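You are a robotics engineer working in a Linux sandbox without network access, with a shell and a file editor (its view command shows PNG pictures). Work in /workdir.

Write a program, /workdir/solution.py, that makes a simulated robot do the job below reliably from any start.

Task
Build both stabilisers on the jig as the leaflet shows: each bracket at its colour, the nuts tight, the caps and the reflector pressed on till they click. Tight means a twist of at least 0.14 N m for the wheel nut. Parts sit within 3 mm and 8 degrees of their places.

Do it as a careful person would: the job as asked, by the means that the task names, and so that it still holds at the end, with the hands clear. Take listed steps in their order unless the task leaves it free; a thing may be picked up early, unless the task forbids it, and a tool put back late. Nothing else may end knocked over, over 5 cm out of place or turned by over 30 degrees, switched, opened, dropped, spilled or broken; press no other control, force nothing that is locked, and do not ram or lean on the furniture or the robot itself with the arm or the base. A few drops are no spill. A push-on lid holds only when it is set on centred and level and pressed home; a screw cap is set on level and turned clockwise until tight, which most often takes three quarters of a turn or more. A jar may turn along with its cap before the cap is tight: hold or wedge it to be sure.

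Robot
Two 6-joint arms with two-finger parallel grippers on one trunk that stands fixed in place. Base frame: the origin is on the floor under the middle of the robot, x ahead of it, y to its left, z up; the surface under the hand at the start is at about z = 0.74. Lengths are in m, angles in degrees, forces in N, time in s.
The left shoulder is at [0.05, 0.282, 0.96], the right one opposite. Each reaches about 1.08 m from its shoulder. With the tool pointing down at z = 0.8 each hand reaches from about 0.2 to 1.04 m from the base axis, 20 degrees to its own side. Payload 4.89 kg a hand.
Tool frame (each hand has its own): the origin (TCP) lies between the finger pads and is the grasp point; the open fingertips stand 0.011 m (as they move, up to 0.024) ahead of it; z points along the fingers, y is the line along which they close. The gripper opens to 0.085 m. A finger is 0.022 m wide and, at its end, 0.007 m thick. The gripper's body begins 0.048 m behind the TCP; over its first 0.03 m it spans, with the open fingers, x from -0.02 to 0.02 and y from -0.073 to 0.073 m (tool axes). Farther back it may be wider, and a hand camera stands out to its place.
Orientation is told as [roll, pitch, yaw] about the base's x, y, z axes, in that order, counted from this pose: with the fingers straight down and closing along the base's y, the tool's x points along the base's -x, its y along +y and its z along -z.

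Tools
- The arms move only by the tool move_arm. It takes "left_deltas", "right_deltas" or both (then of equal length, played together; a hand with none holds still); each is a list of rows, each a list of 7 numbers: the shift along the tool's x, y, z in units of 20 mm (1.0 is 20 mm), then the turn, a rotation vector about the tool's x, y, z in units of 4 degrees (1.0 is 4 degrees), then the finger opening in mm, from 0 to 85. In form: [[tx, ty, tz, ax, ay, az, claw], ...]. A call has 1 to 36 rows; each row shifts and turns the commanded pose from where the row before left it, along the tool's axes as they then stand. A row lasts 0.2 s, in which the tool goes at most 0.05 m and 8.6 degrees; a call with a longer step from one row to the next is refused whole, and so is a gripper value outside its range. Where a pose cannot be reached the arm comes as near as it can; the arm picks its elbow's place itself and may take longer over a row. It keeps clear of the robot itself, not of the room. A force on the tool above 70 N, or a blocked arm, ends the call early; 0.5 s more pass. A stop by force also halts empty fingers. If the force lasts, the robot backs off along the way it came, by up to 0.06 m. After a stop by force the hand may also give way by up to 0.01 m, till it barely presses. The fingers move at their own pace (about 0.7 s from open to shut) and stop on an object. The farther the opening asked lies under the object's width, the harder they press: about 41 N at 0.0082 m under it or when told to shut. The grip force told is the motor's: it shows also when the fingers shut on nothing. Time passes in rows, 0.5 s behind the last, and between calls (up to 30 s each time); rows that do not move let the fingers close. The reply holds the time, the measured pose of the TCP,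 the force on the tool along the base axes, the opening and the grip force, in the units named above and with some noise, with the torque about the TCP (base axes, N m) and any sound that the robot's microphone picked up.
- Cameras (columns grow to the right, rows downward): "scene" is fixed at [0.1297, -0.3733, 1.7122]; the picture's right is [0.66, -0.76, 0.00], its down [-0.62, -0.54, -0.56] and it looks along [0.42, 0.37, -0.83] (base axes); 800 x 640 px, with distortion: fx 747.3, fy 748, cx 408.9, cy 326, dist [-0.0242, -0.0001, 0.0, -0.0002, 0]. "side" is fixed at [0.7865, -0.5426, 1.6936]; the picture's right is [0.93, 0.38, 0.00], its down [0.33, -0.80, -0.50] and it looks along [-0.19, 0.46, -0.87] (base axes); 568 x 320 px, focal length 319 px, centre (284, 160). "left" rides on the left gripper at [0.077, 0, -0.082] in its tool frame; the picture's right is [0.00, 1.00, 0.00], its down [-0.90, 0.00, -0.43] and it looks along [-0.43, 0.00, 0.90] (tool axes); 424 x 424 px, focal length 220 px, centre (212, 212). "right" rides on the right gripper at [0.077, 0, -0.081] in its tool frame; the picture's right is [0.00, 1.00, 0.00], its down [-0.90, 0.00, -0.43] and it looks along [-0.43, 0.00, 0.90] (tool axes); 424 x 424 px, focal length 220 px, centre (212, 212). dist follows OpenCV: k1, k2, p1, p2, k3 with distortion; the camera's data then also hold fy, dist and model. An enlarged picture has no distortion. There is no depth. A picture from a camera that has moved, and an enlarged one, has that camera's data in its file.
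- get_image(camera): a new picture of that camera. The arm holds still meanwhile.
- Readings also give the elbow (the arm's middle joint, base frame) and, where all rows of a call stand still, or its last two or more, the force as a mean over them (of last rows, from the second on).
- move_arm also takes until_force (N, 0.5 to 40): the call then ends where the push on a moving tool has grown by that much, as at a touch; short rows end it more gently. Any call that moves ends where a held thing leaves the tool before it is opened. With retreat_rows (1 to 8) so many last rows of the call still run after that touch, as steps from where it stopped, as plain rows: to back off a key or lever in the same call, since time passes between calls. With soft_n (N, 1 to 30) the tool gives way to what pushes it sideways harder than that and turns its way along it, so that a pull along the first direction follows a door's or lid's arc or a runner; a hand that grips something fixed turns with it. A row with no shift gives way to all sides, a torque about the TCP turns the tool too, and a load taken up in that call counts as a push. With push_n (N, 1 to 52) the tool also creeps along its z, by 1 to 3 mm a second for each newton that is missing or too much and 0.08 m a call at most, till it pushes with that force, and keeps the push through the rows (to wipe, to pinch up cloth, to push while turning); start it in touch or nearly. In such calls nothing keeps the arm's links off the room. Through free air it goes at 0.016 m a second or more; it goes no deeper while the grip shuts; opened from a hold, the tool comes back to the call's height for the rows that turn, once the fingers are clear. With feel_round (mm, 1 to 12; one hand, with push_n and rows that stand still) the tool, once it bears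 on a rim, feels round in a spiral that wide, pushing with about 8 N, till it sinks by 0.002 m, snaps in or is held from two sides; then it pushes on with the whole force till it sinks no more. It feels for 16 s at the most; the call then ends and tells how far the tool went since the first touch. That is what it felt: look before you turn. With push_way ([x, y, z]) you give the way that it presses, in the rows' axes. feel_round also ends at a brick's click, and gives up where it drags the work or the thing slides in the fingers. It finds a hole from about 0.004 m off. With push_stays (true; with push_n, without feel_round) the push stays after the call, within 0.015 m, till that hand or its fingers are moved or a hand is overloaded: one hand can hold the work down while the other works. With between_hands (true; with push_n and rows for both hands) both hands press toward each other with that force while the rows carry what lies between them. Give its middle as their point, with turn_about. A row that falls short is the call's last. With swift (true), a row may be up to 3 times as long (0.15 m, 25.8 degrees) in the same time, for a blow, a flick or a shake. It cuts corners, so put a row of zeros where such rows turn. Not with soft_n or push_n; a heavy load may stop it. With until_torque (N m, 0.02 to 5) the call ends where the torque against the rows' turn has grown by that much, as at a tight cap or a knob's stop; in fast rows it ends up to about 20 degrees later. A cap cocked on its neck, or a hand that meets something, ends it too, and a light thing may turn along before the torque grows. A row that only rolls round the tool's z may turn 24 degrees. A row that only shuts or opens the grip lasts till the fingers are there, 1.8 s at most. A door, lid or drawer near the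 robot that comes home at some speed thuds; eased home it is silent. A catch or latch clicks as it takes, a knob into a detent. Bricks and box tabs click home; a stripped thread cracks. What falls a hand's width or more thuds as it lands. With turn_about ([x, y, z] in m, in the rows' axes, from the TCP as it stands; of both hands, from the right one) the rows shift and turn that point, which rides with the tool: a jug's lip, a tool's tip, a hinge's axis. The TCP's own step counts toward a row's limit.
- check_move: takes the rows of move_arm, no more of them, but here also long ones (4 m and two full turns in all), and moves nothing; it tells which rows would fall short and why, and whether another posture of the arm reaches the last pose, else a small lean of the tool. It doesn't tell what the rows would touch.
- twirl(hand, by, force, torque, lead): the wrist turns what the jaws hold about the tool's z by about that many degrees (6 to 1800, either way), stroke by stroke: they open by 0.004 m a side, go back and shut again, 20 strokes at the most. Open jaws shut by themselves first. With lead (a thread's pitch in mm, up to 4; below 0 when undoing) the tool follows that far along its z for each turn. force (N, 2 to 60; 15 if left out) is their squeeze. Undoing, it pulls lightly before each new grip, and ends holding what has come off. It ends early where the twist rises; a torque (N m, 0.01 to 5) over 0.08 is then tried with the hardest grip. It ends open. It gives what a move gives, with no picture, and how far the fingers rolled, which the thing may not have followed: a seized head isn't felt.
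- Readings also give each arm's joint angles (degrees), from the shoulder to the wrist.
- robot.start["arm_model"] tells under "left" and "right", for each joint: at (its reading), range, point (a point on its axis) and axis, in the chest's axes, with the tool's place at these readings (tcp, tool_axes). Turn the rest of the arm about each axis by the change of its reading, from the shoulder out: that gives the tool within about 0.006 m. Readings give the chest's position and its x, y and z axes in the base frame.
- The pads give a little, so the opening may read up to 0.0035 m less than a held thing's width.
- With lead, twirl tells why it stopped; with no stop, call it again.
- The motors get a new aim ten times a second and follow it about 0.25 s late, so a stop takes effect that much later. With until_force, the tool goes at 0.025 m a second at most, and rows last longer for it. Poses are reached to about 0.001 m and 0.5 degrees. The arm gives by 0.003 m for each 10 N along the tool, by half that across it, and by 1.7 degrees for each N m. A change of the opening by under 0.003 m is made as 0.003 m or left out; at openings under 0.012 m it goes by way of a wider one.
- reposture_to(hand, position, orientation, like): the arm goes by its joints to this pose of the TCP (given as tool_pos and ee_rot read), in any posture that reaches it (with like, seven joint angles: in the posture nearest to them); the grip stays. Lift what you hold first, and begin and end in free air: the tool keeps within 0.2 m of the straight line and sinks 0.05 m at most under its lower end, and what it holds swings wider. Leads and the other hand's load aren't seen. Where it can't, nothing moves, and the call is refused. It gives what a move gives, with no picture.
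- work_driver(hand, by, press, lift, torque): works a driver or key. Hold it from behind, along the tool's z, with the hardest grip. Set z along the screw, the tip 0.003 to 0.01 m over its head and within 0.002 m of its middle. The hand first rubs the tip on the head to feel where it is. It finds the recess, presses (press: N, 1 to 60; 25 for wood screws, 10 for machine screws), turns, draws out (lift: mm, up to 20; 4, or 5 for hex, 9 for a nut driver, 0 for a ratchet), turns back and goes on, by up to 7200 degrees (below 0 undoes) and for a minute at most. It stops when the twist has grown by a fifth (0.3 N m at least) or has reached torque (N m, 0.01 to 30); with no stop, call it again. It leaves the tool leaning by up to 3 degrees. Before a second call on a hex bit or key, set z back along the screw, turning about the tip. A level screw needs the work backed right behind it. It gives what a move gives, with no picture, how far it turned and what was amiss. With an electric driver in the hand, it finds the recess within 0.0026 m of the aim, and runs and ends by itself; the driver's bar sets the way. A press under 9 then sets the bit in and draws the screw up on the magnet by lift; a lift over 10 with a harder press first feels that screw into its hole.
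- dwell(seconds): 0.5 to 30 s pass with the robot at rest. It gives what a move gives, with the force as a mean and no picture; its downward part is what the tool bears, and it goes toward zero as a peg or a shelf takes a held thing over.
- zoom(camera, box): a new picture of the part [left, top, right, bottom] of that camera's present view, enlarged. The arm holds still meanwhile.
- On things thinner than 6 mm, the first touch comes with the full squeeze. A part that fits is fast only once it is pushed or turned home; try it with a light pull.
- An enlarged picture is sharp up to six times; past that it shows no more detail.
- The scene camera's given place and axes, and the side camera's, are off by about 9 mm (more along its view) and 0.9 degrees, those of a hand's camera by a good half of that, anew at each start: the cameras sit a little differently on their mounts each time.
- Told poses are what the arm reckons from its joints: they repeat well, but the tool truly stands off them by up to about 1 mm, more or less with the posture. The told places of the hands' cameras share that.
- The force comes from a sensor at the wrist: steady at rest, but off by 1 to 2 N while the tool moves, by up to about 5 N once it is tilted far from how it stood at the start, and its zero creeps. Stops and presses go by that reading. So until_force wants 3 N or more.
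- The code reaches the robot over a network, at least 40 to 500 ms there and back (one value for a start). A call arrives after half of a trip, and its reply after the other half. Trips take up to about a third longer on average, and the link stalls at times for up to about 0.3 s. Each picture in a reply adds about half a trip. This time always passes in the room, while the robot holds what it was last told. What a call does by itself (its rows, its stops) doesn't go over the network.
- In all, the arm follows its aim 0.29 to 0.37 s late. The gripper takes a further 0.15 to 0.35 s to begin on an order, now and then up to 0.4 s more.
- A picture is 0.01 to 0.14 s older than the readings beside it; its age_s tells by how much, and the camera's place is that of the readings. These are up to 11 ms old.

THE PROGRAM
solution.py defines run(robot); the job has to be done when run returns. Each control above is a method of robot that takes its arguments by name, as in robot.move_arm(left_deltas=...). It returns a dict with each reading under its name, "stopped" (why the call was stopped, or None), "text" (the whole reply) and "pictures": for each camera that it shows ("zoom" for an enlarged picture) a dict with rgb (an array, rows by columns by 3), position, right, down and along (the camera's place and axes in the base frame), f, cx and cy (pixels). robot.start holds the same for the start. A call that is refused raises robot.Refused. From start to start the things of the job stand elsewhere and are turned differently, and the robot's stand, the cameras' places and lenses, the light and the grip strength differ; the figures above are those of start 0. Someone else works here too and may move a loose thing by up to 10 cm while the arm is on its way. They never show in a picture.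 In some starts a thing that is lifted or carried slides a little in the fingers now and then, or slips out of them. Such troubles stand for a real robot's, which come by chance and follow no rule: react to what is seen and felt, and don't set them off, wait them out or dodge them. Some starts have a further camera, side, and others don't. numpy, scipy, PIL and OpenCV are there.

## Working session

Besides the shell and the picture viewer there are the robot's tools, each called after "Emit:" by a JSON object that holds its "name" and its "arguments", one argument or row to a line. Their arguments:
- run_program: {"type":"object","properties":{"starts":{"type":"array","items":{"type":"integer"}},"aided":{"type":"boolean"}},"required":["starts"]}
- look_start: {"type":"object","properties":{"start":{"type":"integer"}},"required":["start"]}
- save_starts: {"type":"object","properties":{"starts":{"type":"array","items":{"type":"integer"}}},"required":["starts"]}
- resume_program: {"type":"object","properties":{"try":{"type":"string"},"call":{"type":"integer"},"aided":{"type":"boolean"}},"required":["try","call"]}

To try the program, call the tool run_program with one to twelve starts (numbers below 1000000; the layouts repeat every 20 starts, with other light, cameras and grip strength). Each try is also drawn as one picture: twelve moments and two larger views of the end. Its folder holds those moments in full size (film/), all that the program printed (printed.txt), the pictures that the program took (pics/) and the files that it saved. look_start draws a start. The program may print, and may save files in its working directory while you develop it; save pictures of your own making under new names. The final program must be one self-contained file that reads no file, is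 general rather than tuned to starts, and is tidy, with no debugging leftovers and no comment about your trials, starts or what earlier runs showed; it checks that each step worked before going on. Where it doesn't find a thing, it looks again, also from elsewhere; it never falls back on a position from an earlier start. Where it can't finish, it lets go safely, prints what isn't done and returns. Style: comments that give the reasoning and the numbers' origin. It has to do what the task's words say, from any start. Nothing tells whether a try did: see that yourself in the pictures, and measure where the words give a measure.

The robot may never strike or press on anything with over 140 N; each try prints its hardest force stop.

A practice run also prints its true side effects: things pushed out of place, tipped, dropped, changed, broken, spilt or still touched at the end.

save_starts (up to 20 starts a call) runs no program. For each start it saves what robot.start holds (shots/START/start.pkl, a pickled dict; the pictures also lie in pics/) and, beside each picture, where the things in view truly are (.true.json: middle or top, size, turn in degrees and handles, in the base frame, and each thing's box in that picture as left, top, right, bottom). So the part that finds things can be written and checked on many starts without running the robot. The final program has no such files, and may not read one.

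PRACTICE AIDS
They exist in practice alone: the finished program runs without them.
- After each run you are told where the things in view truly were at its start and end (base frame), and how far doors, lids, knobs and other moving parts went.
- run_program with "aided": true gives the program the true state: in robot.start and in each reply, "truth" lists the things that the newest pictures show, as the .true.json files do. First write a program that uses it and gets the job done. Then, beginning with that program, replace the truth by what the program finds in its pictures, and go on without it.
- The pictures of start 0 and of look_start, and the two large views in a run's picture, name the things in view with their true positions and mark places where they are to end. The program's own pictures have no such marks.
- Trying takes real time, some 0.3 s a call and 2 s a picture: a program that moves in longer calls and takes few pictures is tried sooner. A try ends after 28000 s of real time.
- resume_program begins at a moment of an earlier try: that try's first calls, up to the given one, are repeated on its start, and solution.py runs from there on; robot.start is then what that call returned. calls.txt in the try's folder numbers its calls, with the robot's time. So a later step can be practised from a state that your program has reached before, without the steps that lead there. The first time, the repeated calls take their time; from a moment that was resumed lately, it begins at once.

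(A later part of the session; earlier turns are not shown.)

```bash
cd /workdir && cat src/d_vision.py src/e_find.py
```

```text
# ------------------------------------------------------------------------------------ fitting models to pictures

class View:
    """A picture with its camera pose (x right, y down, z along) and the gripper as it then stood."""

    def __init__(self, T, f, centre, size, rgb=None):
        self.T, self.told, self.f, self.centre, self.size, self.rgb = T, T, f, centre, size, rgb
        self.screens, self.arm, self._slopes = [], None, {}

    @classmethod
    def of(cls, picture):
        axes = Rotation.from_matrix(np.column_stack([picture["right"], picture["down"], picture["along"]]))
        return cls(pose(1000 * vec(*picture["position"]), axes.as_matrix()), picture["f"],
                   vec(picture["cx"], picture["cy"]), vec(*picture["rgb"].shape[1::-1]), picture["rgb"])

    @property
    def eye(self):
        return self.T[:3, 3]

    def project(self, points):
        """Pixel coordinates as array indices (the told centre counts from the picture's corner)."""
        p = (np.asarray(points) - self.eye) @ self.T[:3, :3]
        return self.f * p[..., :2] / np.maximum(p[..., 2:], 1.0) + self.centre - 0.5

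    def rays(self, pixels):
        xy = (np.asarray(pixels, float) + 0.5 - self.centre) / self.f
        return unit(np.concatenate([xy, np.ones_like(xy[..., :1])], axis=-1) @ self.T[:3, :3].T)

    def at_height(self, pixels, z):
        rays = self.rays(pixels)
        return self.eye + rays * (z - self.eye[2]) / np.minimum(rays[..., 2:], -1e-3)

    def scale(self, point):
        """Pixels per mm at a point."""
        return self.f / max((point - self.eye) @ self.T[:3, 2], 20.0)

    def shows(self, points, screens=(), border=4):
        pixels = self.project(points)
        seen = ((pixels > border) & (pixels < self.size - 1 - border)).all(axis=1)
        for body in (*self.screens, *screens):
            if seen.any():
                seen[seen] = ~body.hides(points[seen], self.eye, -0.5)
        return seen

    def cropped(self, points, margin):
        """The part of the picture around some points, with a margin in mm."""
        pixels, margin = self.project(points), margin * self.scale(points.mean(axis=0)) + 8
        low = np.clip(pixels.min(axis=0) - margin, 0, self.size - 16).astype(int)
        high = np.clip(pixels.max(axis=0) + margin, low + 16, self.size).astype(int)
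        view = View(self.T, self.f, self.centre - low, high - low, self.rgb[low[1]:high[1], low[0]:high[0]])
        view.screens = self.screens
        return view

    def sample(self, image, pixels):
        grid = np.asarray(pixels, np.float32).reshape(-1, 2)
        padded = np.vstack([grid, np.zeros((-len(grid) % 256 or 256, 2), np.float32)]).reshape(-1, 256, 2)
        values = cv2.remap(image, padded, None, cv2.INTER_LINEAR, borderMode=cv2.BORDER_REPLICATE)
        return values.reshape(-1, *image.shape[2:])[:len(grid)].reshape(*np.shape(pixels)[:-1], *image.shape[2:])

    def contrast(self, pixels, normals, blur):
        """Height of the colour step across the normals, in grey levels, less that along them."""
        if blur not in self._slopes:
            rgb = cv2.GaussianBlur(self.rgb.astype(np.float32), (0, 0), blur)
            # Steps in hue count double: wood grain and shadows mostly change the brightness alone.
            mix = np.float32([[1 / 3, 1 / 3, 1 / 3], [0.8, -0.8, 0], [0.4, 0.4, -0.8]])
            image = cv2.transform(rgb, mix) * np.float32(2.5 * np.hypot(blur, 1.0))
            self._slopes[blur] = [cv2.Sobel(image, -1, dx, 1 - dx, scale=1 / 8) for dx in (1, 0)]
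        gx, gy = (self.sample(g, pixels) for g in self._slopes[blur])
        nx, ny = normals[..., :1], normals[..., 1:]
        across, along = np.linalg.norm(gx * nx + gy * ny, axis=-1), np.linalg.norm(gx * ny - gy * nx, axis=-1)
        return np.maximum(across - along, 0)


def visible_edges(body, view, screens=()):
    """Edge samples (body frame) that the view should show."""
    edges = body.shape.edges_from(apply(inv(body.T), view.eye))
    points = apply(body.T, edges[:, :3])
    # An edge that points at the camera has no direction in the picture.
    keep = np.linalg.norm(np.cross(edges[:, 3:] @ body.T[:3, :3].T, unit(points - view.eye)), axis=1) > 0.2
    keep &= view.shows(points, screens) & ~body.hides(points, view.eye)
    return edges[keep]


def drawn(T, edges, view):
    """Base-frame points, pixels and picture normals of edge samples."""
    points = apply(T, edges[:, :3])
    pixels = view.project(points)
    tangents = unit(view.project(points + 0.1 * edges[:, 3:] @ T[:3, :3].T) - pixels)
    return points, pixels, tangents[:, ::-1] * (1, -1)


STEP_CONTRAST = 14.0  # grey levels; wood grain stays under it, the outline of a part is mostly several times that


def nearest_steps(view, pixels, normals, reach):
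    """For each sample, the offset (pixels) of the best colour step within reach and a weight from 0 to 1."""
    blur = 1.0 if reach < 7 else 2.0 if reach < 20 else 4.0
    offsets = np.arange(-np.ceil(reach / blur * 1.5) - 1, np.ceil(reach / blur * 1.5) + 2) * blur / 1.5
    c = view.contrast(pixels[:, None] + offsets[:, None] * normals[:, None], normals[:, None], blur)
    left, mid, right = c[:, :-2], c[:, 1:-1], c[:, 2:]
    weight = np.where((mid > left) & (mid >= right), mid ** 2 / (mid ** 2 + STEP_CONTRAST ** 2), 0)
    rank = weight * mid ** 0.25 * np.exp(-(offsets[1:-1] / reach) ** 2)
    best = np.arange(len(c)), rank.argmax(axis=1)
    fine = 0.5 * (left - right)[best] / np.minimum((left - 2 * mid + right)[best], -1e-6)
    return offsets[1:-1][best[1]] + np.clip(fine, -1, 1) * blur / 1.5, weight[best]


def agreement(body, views, screens=(), slack=0.3):
    """Share of the body's visible edges that the pictures bear out, to `slack` mm or a pixel or so."""
    hits = []
    for view in views:
        _, pixels, normals = drawn(body.T, visible_edges(body, view, screens), view)
        if len(pixels):
            slack_px = max(1.2, slack * view.scale(body.middle))
            offset, weight = nearest_steps(view, pixels, normals, 1.5 * slack_px)
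            hits.append(weight * np.exp(-0.5 * (offset / slack_px) ** 2))
    hits = np.concatenate(hits) if hits else ()
    return float(np.mean(hits)) if len(hits) > 15 else 0.0


def refine(body, views, spread, screens=(), reach=3.0, axes=np.eye(3), prior=None):
    """The body moved so that its edges lie on the colour steps within `reach` mm.

    spread: how far it may be off the prior pose, as three shifts and three turns along `axes`."""
    T, prior = body.T, body.T if prior is None else prior
    spread, middle = np.maximum(np.asarray(spread, float), 1e-3), body.shape.middle
    for span in [r for r in reach * 0.55 ** np.arange(6) if r > 0.7] + [0.6]:
        seen = [(view, visible_edges(body.at(T), view, screens)) for view in views]
        for _ in range(2):
            centre, rows, gaps, weights, slacks = apply(T, middle), [], [], [], []
            for view, edges in seen:
                if len(edges) < 4:
                    continue
                points, pixels, normals = drawn(T, edges, view)
                scale = view.scale(centre)
                span_px = max(span * scale, 2.0)
                offset, weight = nearest_steps(view, pixels, normals, span_px)
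                slope = np.column_stack([((view.project(points + 0.1 * a) - pixels) * normals).sum(axis=1) * 10
                                         for a in np.eye(3)])
                rows.append(np.hstack([slope @ axes, np.radians(np.cross(points - centre, slope)) @ axes]))
                gaps.append(offset)
                # Errors of neighbouring samples go together, so each counts as good to 0.6 mm or 1.5 pixels only.
                weights.append(weight / max(0.6 * scale, 1.5) ** 2)
                slacks.append(np.full(len(offset), 0.3 * span_px))
            if not rows:
                break
            J, gap, weight, slack = np.vstack(rows), *map(np.concatenate, (gaps, weights, slacks))
            off = np.concatenate([(centre - apply(prior, middle)) @ axes, rotvec(T[:3, :3] @ prior[:3, :3].T) @ axes])
            step = np.zeros(6)
            for robust in (3, 2, 1, 1, 1):
                w = weight / (1 + ((gap - J @ step) / (robust * slack)) ** 2) ** 2
                step = np.linalg.solve(J.T * w @ J + np.diag(spread ** -2), J.T * w @ gap - off / spread ** 2)
            T = shifted(turned(T, rot(axes @ step[3:]), centre), axes @ step[:3])
    fitted = body.at(T)
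    fitted.score = agreement(fitted, views, screens)
    return fitted



# ------------------------------------------------------------------------------------ finding things by their colours

COLOURS = ["wood", "pale", "table", "light", "dark", "brass", "pink", "red", "green", "blue", "foreign"]
RANDOM = np.random.default_rng(0)


def ramp(x, low, high):
    return np.clip((x - low) / (high - low), 0, 1)


def tints(rgb):
    """Logarithms of red over green, of blue over green, and of green."""
    r, g, b = np.moveaxis(np.log(rgb.astype(np.float32) + 4), -1, 0)
    return np.stack([r - g, b - g, g], axis=-1)


def commonest_tint(views):
    """The tint of the table's wood, which is the reference that takes out a camera's colour cast."""
    samples = np.vstack([tints(cv2.blur(view.rgb, (5, 5))[::8, ::8]).reshape(-1, 3) for view in views])
    middle = np.median(samples, axis=0)
    for width in 0.1, 0.05, 0.03, 0.03:
        middle = np.median(samples[apart(samples, middle) < width], axis=0)
    return middle.astype(np.float32)


def colour_evidence(rgb, wood):
    """For each of COLOURS a map from -1 (not that colour) to 1.  The limits lie in the gaps between the
    things' tints: against the wood, grey is at red -0.21 and blue 0.3, the paler boards at red -0.05."""
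    red, blue, bright = np.moveaxis(tints(rgb) - wood, -1, 0)
    bare = np.hypot(red, blue) < 0.08
    if bare.mean() > 0.05:  # each picture has its own exposure
        red, bright = red - np.median(red[bare]), bright - np.median(bright[bare])
    # The boards differ from the table by less than the light does from place to place.
    pale = 0.08 * bright - red
    usual = cv2.blur(pale * bare, (241, 241)) / (cv2.blur(np.float32(bare), (241, 241)) + 0.01)
    pale = ramp(cv2.GaussianBlur(pale - usual, (0, 0), 1.2), -0.03, 0.06)
    hueless = ramp(red, 0.3, 0.15) * ramp(red, -0.45, -0.33) * ramp(blue, 0.55, 0.45) * ramp(blue, -0.32, -0.2)
    grey, wooden = hueless * ramp(blue, 0.04, 0.14), hueless * ramp(np.abs(blue), 0.13, 0.07)
    maps = [wooden, wooden * pale, 1 - wooden * pale, grey * ramp(bright, -0.6, -0.3),
            hueless * ramp(bright, 0.3, -0.1) * ramp(0.5 * (blue - red) - 0.12 * bright, 0.06, 0.14),
            ramp(blue, -0.14, -0.28) * ramp(red, 0.55, 0.4) * ramp(red, -0.25, -0.1),
            ramp(red, 0.05, 0.25) * ramp(blue, 0.45, 0.6), ramp(red, 0.3, 0.55) * ramp(blue, 0.6, 0.45) * ramp(blue, -0.4, -0.25),
            ramp(red, -0.38, -0.6) * ramp(blue, 0.35, 0.2), ramp(red, -0.28, -0.4) * ramp(blue, 0.38, 0.5),
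            np.maximum(ramp(np.hypot(red + 0.02, blue), 0.07, 0.13), ramp(bright, -0.7, -1.0))]
    return 2 * np.float32(maps) - 1


# What gives each kind away: a spot of this colour and radius.
SPOTS = {"jig": ("blue", 22), "leaflet": ("light", 60), "board": ("pale", 50), "stand": ("pale", 22),
         "wheel": ("light", 40), "green bracket": ("green", 14), "red bracket": ("red", 14), "cap": ("pink", 19),
         "reflector": ("red", 14), "bush": ("brass", 8), "bolt": ("dark", 5), "washer": ("light", 13), "nut": ("light", 9),
         "spacer": ("dark", 10)}
FIXTURES = ("jig", "leaflet", "board", "stand")  # these stand level on the table
HEX_TURNS = {"bolt": (0, 20, 40), "nut": (0, 20, 40)}  # a hexagon's fit finds its way from 10 degrees off
CELL = 2.0  # mm per cell of a top view


def turned_over(part):
    """The part upside down, with much the same outline."""
    patches = part.shape.paint[0]
    middle = np.average(patches[:, :3], axis=0, weights=np.linalg.norm(patches[:, 3:], axis=1))
    return part.at(turned(part.T, rot(part.T[:3, 1], 180), apply(part.T, middle * (part.kind.endswith("bracket"), 0, 1))))


def fall(body, others):
    """How far a body would sink till it rests; None if it floats, or sticks in something, by over 5 mm."""
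    points, drops = body_points(body), np.arange(-5, 5.6, 0.5)
    gaps = np.array([clearance(points - (0, 0, drop, 0), others, 0.0) for drop in drops])
    drop = drops[gaps > gaps.max() - 0.3].max()
    return drop if drop < 5.1 and gaps.max() > -3 else None


class Search:
    """Pictures of a part of the bench, and what in them is not yet accounted for."""

    def __init__(self, views, low, high, known=()):
        self.views, self.known, self.coarse, self.evidence = views, [], [], []
        self.low, self.cells = vec(*low[:2], TABLE), tuple(int(n) for n in np.subtract(high, low)[:2] / CELL)
        for view in views:
            shrink = max(1, round(view.scale(view.at_height(view.size / 2, TABLE))))  # to about a pixel per mm
            width, height = (view.size // shrink).astype(int)
            rgb = cv2.resize(view.rgb[:height * shrink, :width * shrink], (width, height), interpolation=cv2.INTER_AREA)
            self.coarse.append(View(view.T, view.f / shrink, view.centre / shrink, vec(width, height)))
            self.evidence.append(colour_evidence(rgb, view.arm.wood))
            self.evidence[-1][:, [0, -1]] = self.evidence[-1][:, :, [0, -1]] = 0  # all that is out of view lands here
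            for body in view.screens:
                self.evidence[-1][:, self.silhouette(self.coarse[-1], body, body.shape.solids, 3)] = 0
        for body in known:
            self.account_for(body)

    @staticmethod
    def silhouette(view, body, solids, margin):
        mask = np.zeros(view.size[::-1].astype(int), np.uint8)
        for solid in solids:
            points = solid.corners() if isinstance(solid, Box) else solid.skin_points(max(solid.radius / 4, 2))
            pixels = np.clip(view.project(apply(body.T, points)), -1e4, 1e4)
            cv2.fillConvexPoly(mask, cv2.convexHull(np.round(pixels).astype(np.int32)), 1)
        return cv2.dilate(mask, np.ones((2 * margin + 1, 2 * margin + 1), np.uint8)) > 0

    def account_for(self, body):
        """Its own colours no longer count where it is seen, and what is missing there may be hidden by it."""
        self.known.append(body)
        solids = body.shape.solids
        for view, evidence in zip(self.coarse, self.evidence):
            hidden = self.silhouette(view, body, [s for s in solids if s.colour != "pale"], 0)
            evidence[:, hidden] = np.maximum(evidence[:, hidden], 0)
            for colour in {s.colour for s in solids} - {None}:
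                evidence[COLOURS.index(colour), self.silhouette(view, body, [s for s in solids if s.colour == colour], 1)] = 0
            whole = self.silhouette(view, body, [s for s in solids if s.colour != "pale"], 3)
            evidence[slice(None) if body.kind == "leaflet" else -1, whole] = 0  # the print has all colours

    def from_above(self, colour, height):
        """How many pictures show a colour, less how many don't, on a level over the table; and how many tell."""
        total, telling = np.zeros((2, *self.cells[::-1]), np.float32)
        for view, evidence in zip(self.coarse, self.evidence):
            lens = np.array([[view.f, 0, view.centre[0] - 0.5], [0, view.f, view.centre[1] - 0.5], [0, 0, 1]])
            plane = np.column_stack([CELL * X, CELL * Y, self.low + height * Z - view.eye])
            level = cv2.warpPerspective(evidence[COLOURS.index(colour)], lens @ view.T[:3, :3].T @ plane, self.cells,
                                        flags=cv2.INTER_LINEAR | cv2.WARP_INVERSE_MAP)
            total, telling = total + level, telling + np.abs(level)
        return total, telling

    def spots(self, kind):
        """Points where the pictures agree on a spot like that of a kind, the clearest first."""
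        (colour, radius), heights, levels = SPOTS[kind], (8, 22, 36, 50, 64), []
        for height in heights[:1] if SPOTS[kind][0] == "pale" or kind == "leaflet" else heights:
            total, telling = self.from_above(colour, height)
            share = ((total + telling) / (2 * telling + 1)) ** 2
            levels.append(cv2.GaussianBlur(share, (0, 0), 0.5 * radius / CELL) - cv2.GaussianBlur(share, (0, 0), 1.6 * radius / CELL))
        levels = np.array(levels)
        while levels.max() > 0.04:
            level, row, column = np.unravel_index(levels.argmax(), levels.shape)
            yield self.low + (CELL * column, CELL * row, heights[level])
            near = round(1.5 * radius / CELL) + 3
            levels[:, max(row - near, 0):row + near, max(column - near, 0):column + near] = 0

    def rate(self, shape, turns, middles, views, every=1):
        """For many poses of a shape: the area seen in the right colours less that in wrong ones, and their sum."""
        patches, colours = shape.paint
        patches, colours = np.float32(patches[::every]), np.array([COLOURS.index(c) for c in colours[::every]])
        turns = np.float32(turns).transpose(0, 2, 1)
        points, normals = np.float32(patches[:, :3] - shape.middle) @ turns + np.float32(middles)[:, None], patches[:, 3:] @ turns
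        right = seen = np.zeros(len(turns))
        for i in views:
            view, evidence = self.coarse[i], self.evidence[i]
            rays = points - np.float32(view.eye)
            local = rays @ np.float32(view.T[:3, :3])
            depth = np.maximum(local[..., 2], 1)
            column, row = (np.clip(view.f * local[..., k] / depth + view.centre[k], 0, view.size[k] - 1).astype(int) for k in (0, 1))
            votes = evidence[colours, row, column] * np.maximum(-np.einsum("ijk,ijk->ij", rays, normals), 0) / depth
            right, seen = right + votes.sum(axis=1), seen + np.abs(votes).sum(axis=1)
        return right, seen

    def climb(self, kind, spot, posture):
        """The pose near a spot that covers the right colours best: many random ones, the better bred on.

        With a posture (a rotation) only its turns about the vertical are tried."""
        shape, views = SHAPES[kind], [i for i, view in enumerate(self.coarse) if view.shows(spot[None], border=-10)[0]]
        count, rounds = round(shape.radius * (8 if posture is not None else 20)) + 100, 20 if posture is not None else 32
        shifting, turning = np.ones(3) - Z * (kind in FIXTURES), Z if posture is not None else np.ones(3)
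        if posture is None:
            turns = Rotation.from_quat(RANDOM.normal(size=(count, 4))).as_matrix()
        else:
            turns = rot(RANDOM.uniform(-1, 1, (count, 1)) * Z, 15 if kind == "leaflet" else 180) @ posture
        anchors = shape.paint[0][np.array(shape.paint[1]) == SPOTS[kind][0], :3] - shape.middle
        middles = RANDOM.normal(spot, 0.4 * SPOTS[kind][1], (count, 3)) - np.einsum("nij,nj->ni", turns, RANDOM.choice(anchors, count))
        middles[:, 2] = TABLE + shape.middle[2] if kind in FIXTURES else middles[:, 2]
        scores = self.rate(shape, turns, middles, views, 3)[0]
        for stride, kept in zip(np.geomspace(1.5 * np.sqrt(shape.radius), 0.5, rounds), np.geomspace(rounds, 1, rounds).astype(int)):
            best = np.argsort(-scores)[:kept]
            steps = RANDOM.normal(0, stride, (2, 10 * kept, 3)) * RANDOM.random((2, 10 * kept, 1))
            steps[:, ::10] = 0
            turns = rot(steps[0] * turning, 80 / shape.radius) @ np.repeat(turns[best], 10, axis=0)
            middles = steps[1] * shifting + np.repeat(middles[best], 10, axis=0)
            scores = self.rate(shape, turns, middles, views, 3 if kept > 6 else 1)[0]
            best = scores.reshape(kept, 10).argmax(axis=1) + 10 * np.arange(kept)
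            turns, middles, scores = turns[best], middles[best], scores[best]
        return Body(kind, pose(middles[0] - turns[0] @ shape.middle, turns[0]))

    def purity(self, body):
        """From -1 to 1: how far the body, where it is seen, has its own colours."""
        right, seen = self.rate(body.shape, body.T[None, :3, :3], body.middle[None], range(len(self.views)))
        return right[0] / (seen[0] + 0.3 * body.shape.radius ** 2)

    def guesses(self, kind, spot):
        """Rough poses of a thing at a spot, each with the degrees by which it may yet tilt."""
        if kind in FIXTURES:
            body = self.climb(kind, spot, np.eye(3))
            shapes = [body.shape, SHAPES["mirrored board"]] if kind == "board" else [body.shape]
            return [(Body(kind, pose(body.middle, body.T[:3, :3] @ rot(Z, turn)) @ pose(-shape.middle), shape), 0)
                    for shape in shapes for turn in ((0, 180) if kind in ("board", "stand") else [0])]
        askew = self.climb(kind, spot, None)
        if self.purity(askew) < 0.2:
            return []
        guesses = [(askew, 8), (self.climb(kind, spot, np.eye(3)), 0), (self.climb(kind, spot, rot(X, 90)), 2)]
        # Colours say little about which way up a part is, or how a hexagon is turned.
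        guesses += [(turned_over(body), tilt) for body, tilt in guesses if kind not in REVERSIBLE]
        return [(body.at(body.T @ flat_pose(0, 0, 0, turn)), tilt) for body, tilt in guesses
                for turn in HEX_TURNS.get(kind, [0]) if self.purity(body) > 0.1]

    def best_fit(self, guesses):
        """Of some guesses, the one that rests on something and whose edges fit best; or None."""
        fits, around = [], np.vstack([np.zeros((0, 3)), *(guess.outline() for guess, _ in guesses)])
        views = [view.cropped(around, 15) for view in self.views if view.shows(around, border=0).any()]
        for guess, tilt in guesses:
            near = [b for b in self.known if apart(b.middle, guess.middle) < b.shape.radius + guess.shape.radius + 100]
            fixture = guess.kind in FIXTURES
            fit = refine(guess, views, (4, 4, 0 if fixture else 4, tilt, tilt, 8), near, max(3.0, guess.shape.radius / 22))
            drop = fall(fit, near)
            fit.T = fit.T if fixture or drop is None else shifted(fit.T, -drop * Z)
            # One that rests on nothing known needs a clear fit; a bracket's stand is only found after it.
            merit = fit.score - (0.2 if drop is None and "bracket" not in fit.kind else 0)
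            if DEBUG: print('      ', guess.middle, tilt, '%.0f' % angle(guess.axis, Z), fit.middle, 'tilt %.0f edge %.2f pur %.2f' % (angle(fit.axis, Z), fit.score, self.purity(fit)), drop)
            if merit > (0.25 if fixture else SURE) and (fixture or self.purity(fit) > 0.1):
                fits.append((merit - 0.005 * tilt, fit))  # most things stand upright or lie level
        return max(fits, key=lambda entry: entry[0], default=(0, None))[1]

    def usual_places(self, kind):
        """Guesses from what is known so far: a stand under a raised bracket, and the parts on a board's pegs."""
        for body in self.known:
            if kind == "stand" and "bracket" in body.kind and angle(body.axis, Z) < 5:
                yield [(Body(kind, flat_pose(*body.T[:2, 3], TABLE, heading(body.T[:3, 0]))), 0)]
            for x, y, z in BOARD_PLACES.get(kind, []) if body.kind == "board" else []:
                place = body.T @ flat_pose(x, y * np.sign(body.shape.middle[1]), z)
                yield [(Body(kind, place @ flat_pose(0, 0, 0, turn)), 0) for turn in HEX_TURNS.get(kind, [0])]

    def find(self, kind, count):
        """Up to so many things of a kind, the likeliest; they are then accounted for."""
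        found = []
        unexplained = (spot for spot in itertools.islice(self.spots(kind), 2 * count + 8) if all(b.distance(spot) > 8 for b in found))
        for guesses in itertools.chain(self.usual_places(kind), (self.guesses(kind, spot) for spot in unexplained)):
            body = self.best_fit(guesses)
            if body:
                twins = [b for b in found if np.linalg.norm(b.middle - body.middle) < 0.8 * body.shape.extent[:2].min()]
                found[:] = [b for b in found if b not in twins] + [max([body, *twins], key=lambda b: b.score)]
            if sum(b.score > 0.5 for b in found) >= count:
                break
        found = sorted(found, key=lambda b: -b.score - 0.5 * self.purity(b))[:count]
        for body in found:
            self.account_for(body)
        return found
DEBUG = False
```

```bash
cd /workdir && cat src/f_arm.py src/g_plan.py
```

```text
# ------------------------------------------------------------------------------------ an arm and its camera

DOWN = np.diag([-1.0, 1.0, -1.0])  # the tool's axes at roll, pitch and yaw 0
ROW_SHIFT, ROW_TURN, MAX_ROWS = 46.0, 8.2, 36  # a row may go 50 mm and 8.6 degrees


class Trouble(Exception):
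    """A step went wrong; it calls for a new look and another go."""


def tool_pose(p, yaw=0.0, z_axis=-Z):
    return pose(p, aligning(-Z, z_axis) @ rot(Z, yaw) @ DOWN)


def blend(A, B, share):
    return pose(A[:3, 3] + share * (B[:3, 3] - A[:3, 3]), A[:3, :3] @ rot(rotvec(A[:3, :3].T @ B[:3, :3]), share))


class Arm:
    def __init__(self, robot, name):
        self.robot, self.name, self.side = robot, name, 1 if name == "left" else -1
        self.read(robot.start)
        self.aim, self.aim_readings, self.claw = self.T, 4, round(min(self.opening, 85.0))
        self.part, self.in_hand, self.width = None, None, 0.0  # what it holds, its pose in the tool frame, its width
        self.lens = View.of(robot.start["pictures"][name])
        self.mount, self.correction = inv(self.T) @ self.lens.told, np.eye(4)
        # Link lengths of this six-joint arm, from the joint axes that the robot tells.
        model, chest = robot.start["arm_model"][name], 1000 * vec(*robot.start["chest position"])
        points, axes = 1000 * np.array(model["point"]) + chest, np.array(model["axis"])
        tcp = 1000 * vec(*model["tcp"]) + chest
        self.shoulder, self.roll_limit = points[0], model["range"][6][1]
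        self.hand_length = np.linalg.norm(np.cross(points[5] - tcp, axes[5]))
        wrist = tcp - self.hand_length * self.T[:3, 2]
        self.offset = (wrist - self.shoulder) @ axes[1]
        self.knuckle = np.linalg.norm(np.cross(wrist - points[4], axes[4]))
        self.span = sum(np.linalg.norm(np.cross(points[j] - points[i], axes[1])) for i, j in ((1, 3), (3, 4)))

    def read(self, reply):
        roll_pitch_yaw = Rotation.from_euler("xyz", reply[f"{self.name}_ee_rot"], degrees=True)
        self.T = pose(1000 * vec(*reply[f"{self.name}_tool_pos"]), roll_pitch_yaw.as_matrix() @ DOWN)
        self.force, self.squeeze = vec(*reply[f"{self.name}_wrist_force"]), reply[f"{self.name}_finger_force"]
        self.opening, self.reply = 1000 * reply[f"{self.name}_grip_width"], reply

    # Kinematics

    def bearing(self, wrist):
        """Heading of the plane in which the arm bends."""
        d = wrist - self.shoulder
        return heading(d) - np.degrees(np.arcsin(np.clip(self.offset / np.hypot(d[0], d[1]), -1, 1)))

    def joints(self, T):
        """For a tool pose: the wrist's middle, the fifth axis, and the axis about which the arm bends."""
        wrist = T[:3, 3] - self.hand_length * T[:3, 2]
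        across = way(self.bearing(wrist) + 90)
        return wrist, unit(np.cross(T[:3, 2], across)), across

    def posture(self, T):
        """For a tool pose: mm of reach to spare, and how far the hand is rolled from its middle position."""
        wrist, fifth, across = self.joints(T)
        stretch = np.linalg.norm(np.cross(wrist - self.knuckle * fifth - self.shoulder, across))
        return min(self.span - stretch, stretch - 190), np.degrees(np.arctan2(-fifth @ T[:3, 1], -fifth @ T[:3, 0]))

    def reaches(self, T, spare=3.0):
        left, roll = self.posture(T)
        return left > spare and abs(roll) < self.roll_limit - 5

    def strain(self, T):
        """Cost of a pose: a stretched arm is less exact, and a long roll takes time."""
        left, roll = self.posture(T)
        return (roll / 140) ** 2 + max(0, 1 - left / 50)

    def drawn_in(self, T):
        """The pose, pulled towards the shoulder as far as it takes to reach it."""
        for _ in range(40):
            if self.posture(T)[0] > 6 or apart(T[:3, 3], self.shoulder) < 500:
                break
            T = shifted(T, 8 * way(heading(self.shoulder - T[:3, 3])))
        return T

    def links(self, T):
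        """Balls (x, y, z, radius) that hold the wrist joints; the forearm only rises from there."""
        wrist, fifth, across = self.joints(T)
        knuckle = wrist - self.knuckle * fifth
        return np.insert([wrist + 25 * fifth, wrist, knuckle, knuckle - self.offset * across], 3, 62, axis=1)

    def between(self, A, B, step=ROW_SHIFT):
        """Poses one row apart from A to B.  The hand turns the way that the last joint allows."""
        ends = []
        for T in (A, B):
            lean = aligning(-Z, T[:3, 2])
            expected = self.bearing(T[:3, 3] - self.hand_length * T[:3, 2]) + self.posture(T)[1]
            ends.append([*T[:3, 3], *rotvec(lean), expected + wrap(heading(lean.T @ T[:3, 1]) - 90 - expected)])
        count = max(1, int(np.ceil(np.linalg.norm(B[:3, 3] - A[:3, 3]) / step)))
        while True:
            poses = [pose(e[:3], rot(e[3:6]) @ rot(Z, e[6]) @ DOWN) for e in np.linspace(*ends, count + 1)]
            turn = max(np.linalg.norm(rotvec(a[:3, :3].T @ b[:3, :3])) for a, b in zip(poses, poses[1:]))
            if turn <= ROW_TURN:
                return poses[1:]
            count = max(count + 1, int(count * min(turn / ROW_TURN, 10)))

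    # Motion

    def play(self, poses, claw=None, **options):
        """Run through poses, one row each.  Returns why the arm was stopped, or None."""
        self.claw = self.claw if claw is None else float(np.clip(claw, 0, 85))
        for first in range(0, len(poses), MAX_ROWS):
            rows = []
            for T in poses[first:first + MAX_ROWS]:
                step, self.aim = inv(self.aim) @ T, T
                rows.append([*map(float, step[:3, 3] / 20), *map(float, rotvec(step[:3, :3]) / 4), self.claw])
            self.read(self.robot.move_arm(**{f"{self.name}_deltas": rows}, **options))
            # Rows count from the commanded pose, which is not told.  After a stop or a creep it is
            # taken from the reading; as joints stick by some 0.5 mm, later readings are averaged in.
            if self.reply["stopped"] or "push_n" in options or np.linalg.norm(self.aim[:3, 3] - self.T[:3, 3]) > 12:
                self.aim, self.aim_readings = self.T, 0
            elif not options and self.aim_readings < 6 and np.linalg.norm(self.force) < 5:
                self.aim_readings += 1
                self.aim = blend(self.aim, self.T, 1 / self.aim_readings)
            if self.part and (self.opening < self.width - 3.5 or self.squeeze < 5):
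                raise Trouble(f"the {self.part.kind} slipped out of the fingers")
            if self.reply["stopped"]:
                break
        return self.reply["stopped"]

    def move(self, T, step=ROW_SHIFT, claw=None, **options):
        return self.play(self.between(self.aim, T, step), claw, **options)

    def feel(self, legs, force=5.0):
        """Go along legs of (shift, mm per row) until a touch.  A stop acts 0.25 s late, hence the short rows."""
        poses = [self.aim]
        for shift, step in legs:
            poses += self.between(poses[-1], shifted(poses[-1], shift), step)
        return self.play(poses[1:], until_force=force)

    def settle(self, T, within=0.2):
        """Bring the tool, as read, onto a pose: the joints stick, so the aim has to lead them a little."""
        for _ in range(3):
            miss = T[:3, 3] - self.T[:3, 3]
            if np.hypot(miss[0], miss[1]) < within:
                break
            self.play([shifted(self.aim, np.clip(miss, -1.5, 1.5))], until_force=8)

    def grip(self, claw):
        self.play([self.aim], claw)

    # Pictures

    def fingers(self, T):
        return Body("gripper", T, gripper_shape(round(self.opening), whole=False))

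    def load(self, T):
        """What the hand holds, if anything, with the tool at T."""
        return [self.part.at(T @ self.in_hand)] if self.part else []

    def preview(self, T):
        """The view that the camera would have with the tool at T."""
        view = View(T @ self.mount @ self.correction, self.lens.f, self.lens.centre, self.lens.size)
        view.screens = [self.fingers(T), *self.load(T)]
        return view

    def zoom(self, box):
        view = View.of(self.robot.zoom(camera=self.name, box=[float(b) for b in box])["pictures"]["zoom"])
        self.T = view.told @ inv(self.mount)  # newer than the last reading, after which the arm still settled
        view.T, view.screens, view.arm = view.told @ self.correction, [self.fingers(self.T), *self.load(self.T)], self
        return view

    def picture(self, points=None, margin=0.0):
        """A picture of everything in view, or enlarged (six times at most) to show points with a margin in mm."""
        view, size = self.preview(self.T), self.lens.size
        if points is None:
            return self.zoom([0, 0, *size])
        pixels = view.project(points)
        half = np.ptp(pixels, axis=0).max() / 2 + margin * view.scale(points.mean(axis=0))
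        half = np.clip(half, size.min() / 12, size.min() / 2)
        middle = np.clip((pixels.min(axis=0) + pixels.max(axis=0)) / 2, half, size - half)
        return self.zoom(np.clip([*(middle - half), *(middle + half)], 0, np.tile(size, 2)))

    def panorama(self):
        """The two thirds of the view that the fingers leave free, put together from six threefold enlargements."""
        whole, (width, height) = self.picture(), self.lens.size.astype(int)
        rgb = cv2.resize(whole.rgb, None, fx=3, fy=3)[:2 * height]
        for row, column in itertools.product(range(2), range(3)):
            tile = self.zoom(vec(column * width, row * height, (column + 1) * width, (row + 1) * height) / 3).rgb
            place = rgb[row * height:(row + 1) * height, column * width:(column + 1) * width]
            place[:] = np.clip(tile * (place.mean(axis=(0, 1)) / tile.mean(axis=(0, 1))), 0, 255)  # each has its own exposure
        view = View(whole.T, 3 * whole.f, 3 * whole.centre, vec(3 * width, 2 * height), rgb)
        view.told, view.screens, view.arm = whole.told, whole.screens, self
        return view

    def find_pads(self):
        """Pose of the wide open pads in the camera's frame.  The camera may be 15 mm off its told place."""
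        pads, fits = Body("pads", self.T), []
        views = [self.picture(apply(self.T, PAD_EDGES[side * PAD_EDGES[:, 1] > 0, :3]), 14) for side in (1, -1)]
        for view in views:
            view.T, view.screens = view.told, []
        for guess in itertools.product(range(-12, 13, 4), range(-8, 9, 4), range(-15, 16, 6)):
            fits.append(pads.at(self.T @ pose(guess)))
        fits = sorted(fits, key=lambda body: -agreement(body, views, slack=1.2))[:12]
        best = max((refine(body, views, (6, 6, 6, 0.4, 0.4, 0.4), prior=self.T) for body in fits), key=lambda body: body.score)
        if best.score < 0.5:
            raise Trouble("can't make out the finger pads")
        return inv(views[0].told) @ best.T


def matched_rays(views):
    """For pairs of views, the rays (camera axes) to bits of texture that both show."""
    sift, features, pairs = cv2.SIFT_create(1500, contrastThreshold=0.012), [], []
    for view in views:
        keys, descriptors = sift.detectAndCompute(cv2.cvtColor(view.rgb, cv2.COLOR_RGB2GRAY), None)
        features.append((np.array([k.pt for k in keys]) - 0.25, descriptors))  # SIFT's doubling shifts by 1/4 pixel
    for i, j in itertools.combinations(range(len(views)), 2):
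        a, b, (pa, da), (pb, db) = views[i], views[j], features[i], features[j]
        if min(len(pa), len(pb)) > 10 and 20 < np.linalg.norm(a.eye - b.eye) < 350:
            matches = [m for m, other in cv2.BFMatcher().knnMatch(da, db, k=2) if m.distance < 0.75 * other.distance]
            ra, rb = a.rays(pa[[m.queryIdx for m in matches]]), b.rays(pb[[m.trainIdx for m in matches]])
            # Rays that miss widely are wrong matches, and parallel ones lie on the fingers.
            normals = np.cross(ra, rb)
            keep = (np.abs(normals @ unit(b.eye - a.eye)) < 0.025) & (np.linalg.norm(normals, axis=1) > 0.1)
            pairs.append((i, ra[keep] @ a.T[:3, :3], j, rb[keep] @ b.T[:3, :3]))
    return pairs


def calibrate(arms, pads, views):
    """Find how each hand's camera sits off its told place.

    The pads fix its position.  Its turn follows from this: rays to the same bit of texture must meet,
    and most meet on the table.  Each picture may be off by a little more, as the told poses are."""
    pairs = matched_rays(views)

    def placed(turns):
        turns = turns.reshape(-1, 3)
        corrections = {arm: pose(inv(arm.mount)[:3, 3] - rot(t) @ seen[:3, 3], rot(t)) for arm, seen, t in zip(arms, pads, turns)}
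        return corrections, [view.told @ corrections[view.arm] @ pose(R=rot(t)) for view, t in zip(views, turns[len(arms):])]

    def misses(turns):
        """In mm on the table: across the line between the cameras, and along it."""
        poses, out = placed(turns)[1], []
        for i, ra, j, rb in pairs:
            (A, ra), (B, rb) = ((T[:3, 3], rays @ T[:3, :3].T) for T, rays in ((poses[i], ra), (poses[j], rb)))
            landed = [eye + rays * (TABLE - eye[2]) / rays[:, 2:] for eye, rays in ((A, ra), (B, rb))]
            out.append(np.column_stack([400 * np.cross(ra, rb) @ unit(B - A), (landed[0] - landed[1]) @ unit(B - A)]))
        return np.vstack(out)

    turns, stiffness = np.zeros(3 * (len(arms) + len(views))), np.repeat([0.3] * len(arms) + [12.0] * len(views), 3)
    for slack, on_table in (2.0, 0), (0.6, 0), (0.6, 2.5), (0.4, 1.5):
        for _ in range(3):
            miss = misses(turns)
            weight = ((np.abs(miss) < (np.inf, on_table)) / (1 + (miss / slack) ** 2) ** 2).ravel()
            J = np.array([(misses(turns + 1e-3 * e) - miss).ravel() * 1e3 for e in np.eye(len(turns))])
            turns = turns - np.linalg.solve(J * weight @ J.T + np.diag(stiffness ** 2), J * weight @ miss.ravel() + stiffness ** 2 * turns)
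    corrections, poses = placed(turns)
    for view, T in zip(views, poses):
        view.T, view.arm.correction = T, corrections[view.arm]
    return turns.reshape(-1, 3), np.sum(weight.reshape(-1, 2), axis=0)

# ------------------------------------------------------------------------------------ keeping clear, and ways to hold a part

@functools.lru_cache(None)
def gripper_points(opening):
    """Rows of x, y, z on the gripper and the gap to keep there: wider where the samples are coarser."""
    steps_and_gaps = [(2.5, 0)] * 2 + [(4, 0)] * 2 + [(7, 2)] * 6 + [(12, 7)] * 5
    return np.vstack([np.insert(solid.skin_points(step), 3, gap, axis=1)
                      for solid, (step, gap) in zip(gripper_shape(opening).solids, steps_and_gaps)])


def hand_points(arm, T, opening):
    points = gripper_points(round(opening))
    return np.vstack([np.column_stack([apply(T, points[:, :3]), points[:, 3]]), arm.links(T)])


def body_points(body):
    return np.insert(apply(body.T, body.shape.skin), 3, 0, axis=1)


def clearance(points, bodies, enough):
    """The least gap between points and bodies or the table, exact up to `enough`."""
    least = (points[:, 2] - points[:, 3]).min() - TABLE
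    for body in bodies:
        near = points[np.linalg.norm(points[:, :3] - body.middle, axis=1) < body.shape.radius + enough + points[:, 3]]
        if len(near):
            local = apply(inv(body.T), near[:, :3])
            keep = (np.abs(local - body.shape.middle) < body.shape.extent / 2 + enough + near[:, 3:]).all(axis=1)
            if keep.any():
                least = min(least, *((s.distance(local[keep]) - near[keep, 3]).min() for s in body.shape.solids))
    return min(least, enough)


def crowding(points, up, bodies):
    """Cost of bringing points down along `up` to where they are, or None if they would touch.

    They may end just over what is under them, as the way down is guarded by force."""
    if clearance(points, bodies, 0.3) < 0.3:
        return None
    least = 3.0
    for rise in (3, 9, 20, 40):
        least = min(least, clearance(points + vec(*(rise * up), 0), bodies, 3.0))
        if least < 0.5:
            return None
    return 0.5 * (3 - least) ** 2


# A place to pinch a part: the width there, the ends of the line of contact, the point to aim at, the
# ways in which the fingers may close, and how far the fingertips pass that point, best first.
Pinch = namedtuple("Pinch", "width ends point closings depths")
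# A tool pose for a pinch, with the way back up from it.
Hold = namedtuple("Hold", "cost T width up")


def round_pinch(width, z0, z1, z, depths, step=15):
    return Pinch(width, (z0 * Z, z1 * Z), z * Z, [way(a) for a in range(30, 390, step)], depths)


def bracket_pinches():
    ends = apply(SLOPE, [(0, 0, -2), (56, 0, -2)])
    return [Pinch(26, ends, ends[0] + share * (ends[1] - ends[0]), [Y, -Y], (13, 9, 6)) for share in (0.52, 0.4, 0.7)]


PINCHES = {
    "bolt": [round_pinch(9.8, 8, 68, 52, (10, 4.5, 3))], "nut": [round_pinch(17, 0, 10, 5, (3.5, 2), step=60)],
    "spacer": [round_pinch(20, 0, 12, 6, (8.5, 4.5, 3, 1))], "washer": [round_pinch(28, 0, 2, 1, (4, 2.5, 0.7))],
    "bush": [round_pinch(15, 0, 31, 19, (6.3, 4, 0, -4))], "wheel": [round_pinch(32, 22, 30, 26, (3.4, 2.4))],
    "cap": [round_pinch(39, 0, 21, 12, (8, 5, 2))], "reflector": [round_pinch(32, 0, 5, 2.5, (7.5, 6, 4.5, 3))],
    "green bracket": bracket_pinches(), "red bracket": bracket_pinches(),
}
# The turns about its axis that leave a part as it was; any turn does for those not listed.
SYMMETRY = {"bolt": range(0, 360, 60), "green bracket": [0], "red bracket": [0]}


def holds(part):
    """All ways to pinch a part from above, with a cost that grows as the grip gets shallower."""
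    for rank, pinch in enumerate(PINCHES[part.kind]):
        centre, contact = apply(part.T, pinch.point), apply(part.T, np.linspace(*pinch.ends, 25))
        length = np.linalg.norm(contact[-1] - contact[0])
        for y in np.array(pinch.closings) @ part.T[:3, :3].T:
            if abs(y[2]) > 0.55:
                continue
            down = unit(y[2] * y - Z)
            side = np.cross(y, down)
            square = np.degrees(np.arctan2(-part.axis @ side, -part.axis @ down))  # the pitch along the part's axis
            pitches = [p for p in (0, 10, -10, 20, -20, 30, -30, 45, -45) if abs(p - square) > 4]
            for pitch in pitches + ([square] if abs(square) < 50 else []):
                R, p = rot(y, pitch) @ np.column_stack([side, y, down]), np.radians(pitch)
                # A leaning pad gets deeper with its lower corner than with the middle of its end.
                for corner in (0, 0.45, 0.85) if abs(pitch) > 5 else (0, 0.5, -0.5):
                    across = corner * PAD_HALF * np.cos(p) * (1 if pitch >= 0 else -1)
                    for shallow, depth in enumerate(pinch.depths):
                        tip = centre + across * side + (depth - PAD_HALF * abs(np.sin(p))) * down
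                        on_pad = (contact - tip) @ R
                        touching = length * np.mean((np.abs(on_pad[:, 0]) < PAD_HALF - 0.5) & (on_pad[:, 2] < -0.2))
                        if touching > min(3.5, 0.6 * length):
                            cost = 0.5 * rank + 0.4 * shallow + abs(corner) + 3 * max(0, 1 - touching / min(length, 12))
                            cost += (pitch / 45) ** 2 + 4 * y[2] ** 2
                            yield Hold(cost, pose(tip - fingertip(pinch.width) * R[:, 2], R), pinch.width, -down)


REVERSIBLE = ("spacer", "washer", "bush", "nut")  # alike at both ends


def hover(part, hold):
    """The pose from which the fingers go down on a part, their tips 15 mm over it."""
    tips = apply(hold.T, fingertip(hold.width) * Z)
    near = part.outline()[apart(part.outline(), tips) < 45]
    return shifted(hold.T, hold.up * (max(near[:, 2].max() - tips[2], 5) + 15))


Plan = namedtuple("Plan", "cost arm part hold opening")


def plan_pick(part, arms, others, wish, onward):
    """The cheapest way to take a part, or None.

    wish(in_hand) is a quick cost of the part's pose in the tool frame, onward(arm, in_hand, width) a
    slow one for what comes after the pick; either may be None for impossible."""
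    others = [b for b in others if np.linalg.norm(b.middle - part.middle) < b.shape.radius + 450]
    options, best, later = [], None, {}
    for variant in [part, turned_over(part)] if part.kind in REVERSIBLE else [part]:
        for hold in holds(variant):
            wished = wish(inv(hold.T) @ variant.T)
            if wished is not None:
                options.append((hold.cost + wished, variant, hold))
    for cost, variant, hold in sorted(options, key=lambda option: option[0]):
        for arm, arm_cost in arms.items():
            total = cost + arm_cost + arm.strain(hold.T)
            if best and total >= best.cost or not (arm.reaches(hold.T) and arm.reaches(hover(variant, hold), 0)):
                continue
            in_hand = inv(hold.T) @ variant.T
            # Holds that differ only by a turn about a round part's axis end alike.
            key = arm.name, *np.round(in_hand[:3, 2:] if part.kind not in SYMMETRY else in_hand, 1).ravel()
            if key not in later:
                later[key] = onward(arm, in_hand, hold.width)
            if later[key] is None or clearance(hand_points(arm, hold.T, hold.width), others, 0.3) < 0.3:
                continue
            for play, play_cost in ((10, 0), (5, 1)):
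                opening = hold.width + play
                crowd = crowding(hand_points(arm, hold.T, opening), hold.up, others)
                if crowd is not None and clearance(hand_points(arm, hold.T, opening), [part], 0.3) >= 0.3:
                    plan = Plan(total + later[key] + crowd + play_cost, arm, variant, hold, opening)
                    best = plan if not best or plan.cost < best.cost else best
                    if crowd < 1:
                        break
        if best and cost > best.cost:
            break
    return best


def way_up(T):
    """Upwards, as nearly as the plane of the pads allows."""
    return unit(Z - T[2, 1] * T[:3, 1])


RELEASE = 6.0  # the fingers open this much to let go


def plan_place(arm, kind, in_hand, width, seat, rise, others):
    """Cost and tool pose for lowering a held part by `rise` onto a seat, or None."""
    poses = [seat @ flat_pose(0, 0, 0, turn) @ inv(in_hand) for turn in SYMMETRY.get(kind, range(0, 360, 15))]
    best = None
    for cost, T in sorted(((arm.strain(T), T) for T in poses), key=lambda option: option[0]):
        if best and cost >= best[0]:
            break
        if abs(T[2, 1]) < 0.6 and arm.reaches(T) and arm.reaches(shifted(T, rise * Z), 0):
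            crowd = crowding(hand_points(arm, shifted(T, 2.5 * Z), width + RELEASE), Z, others)
            if crowd is not None and (not best or cost + crowd < best[0]):
                best = cost + crowd, T
    return best
```

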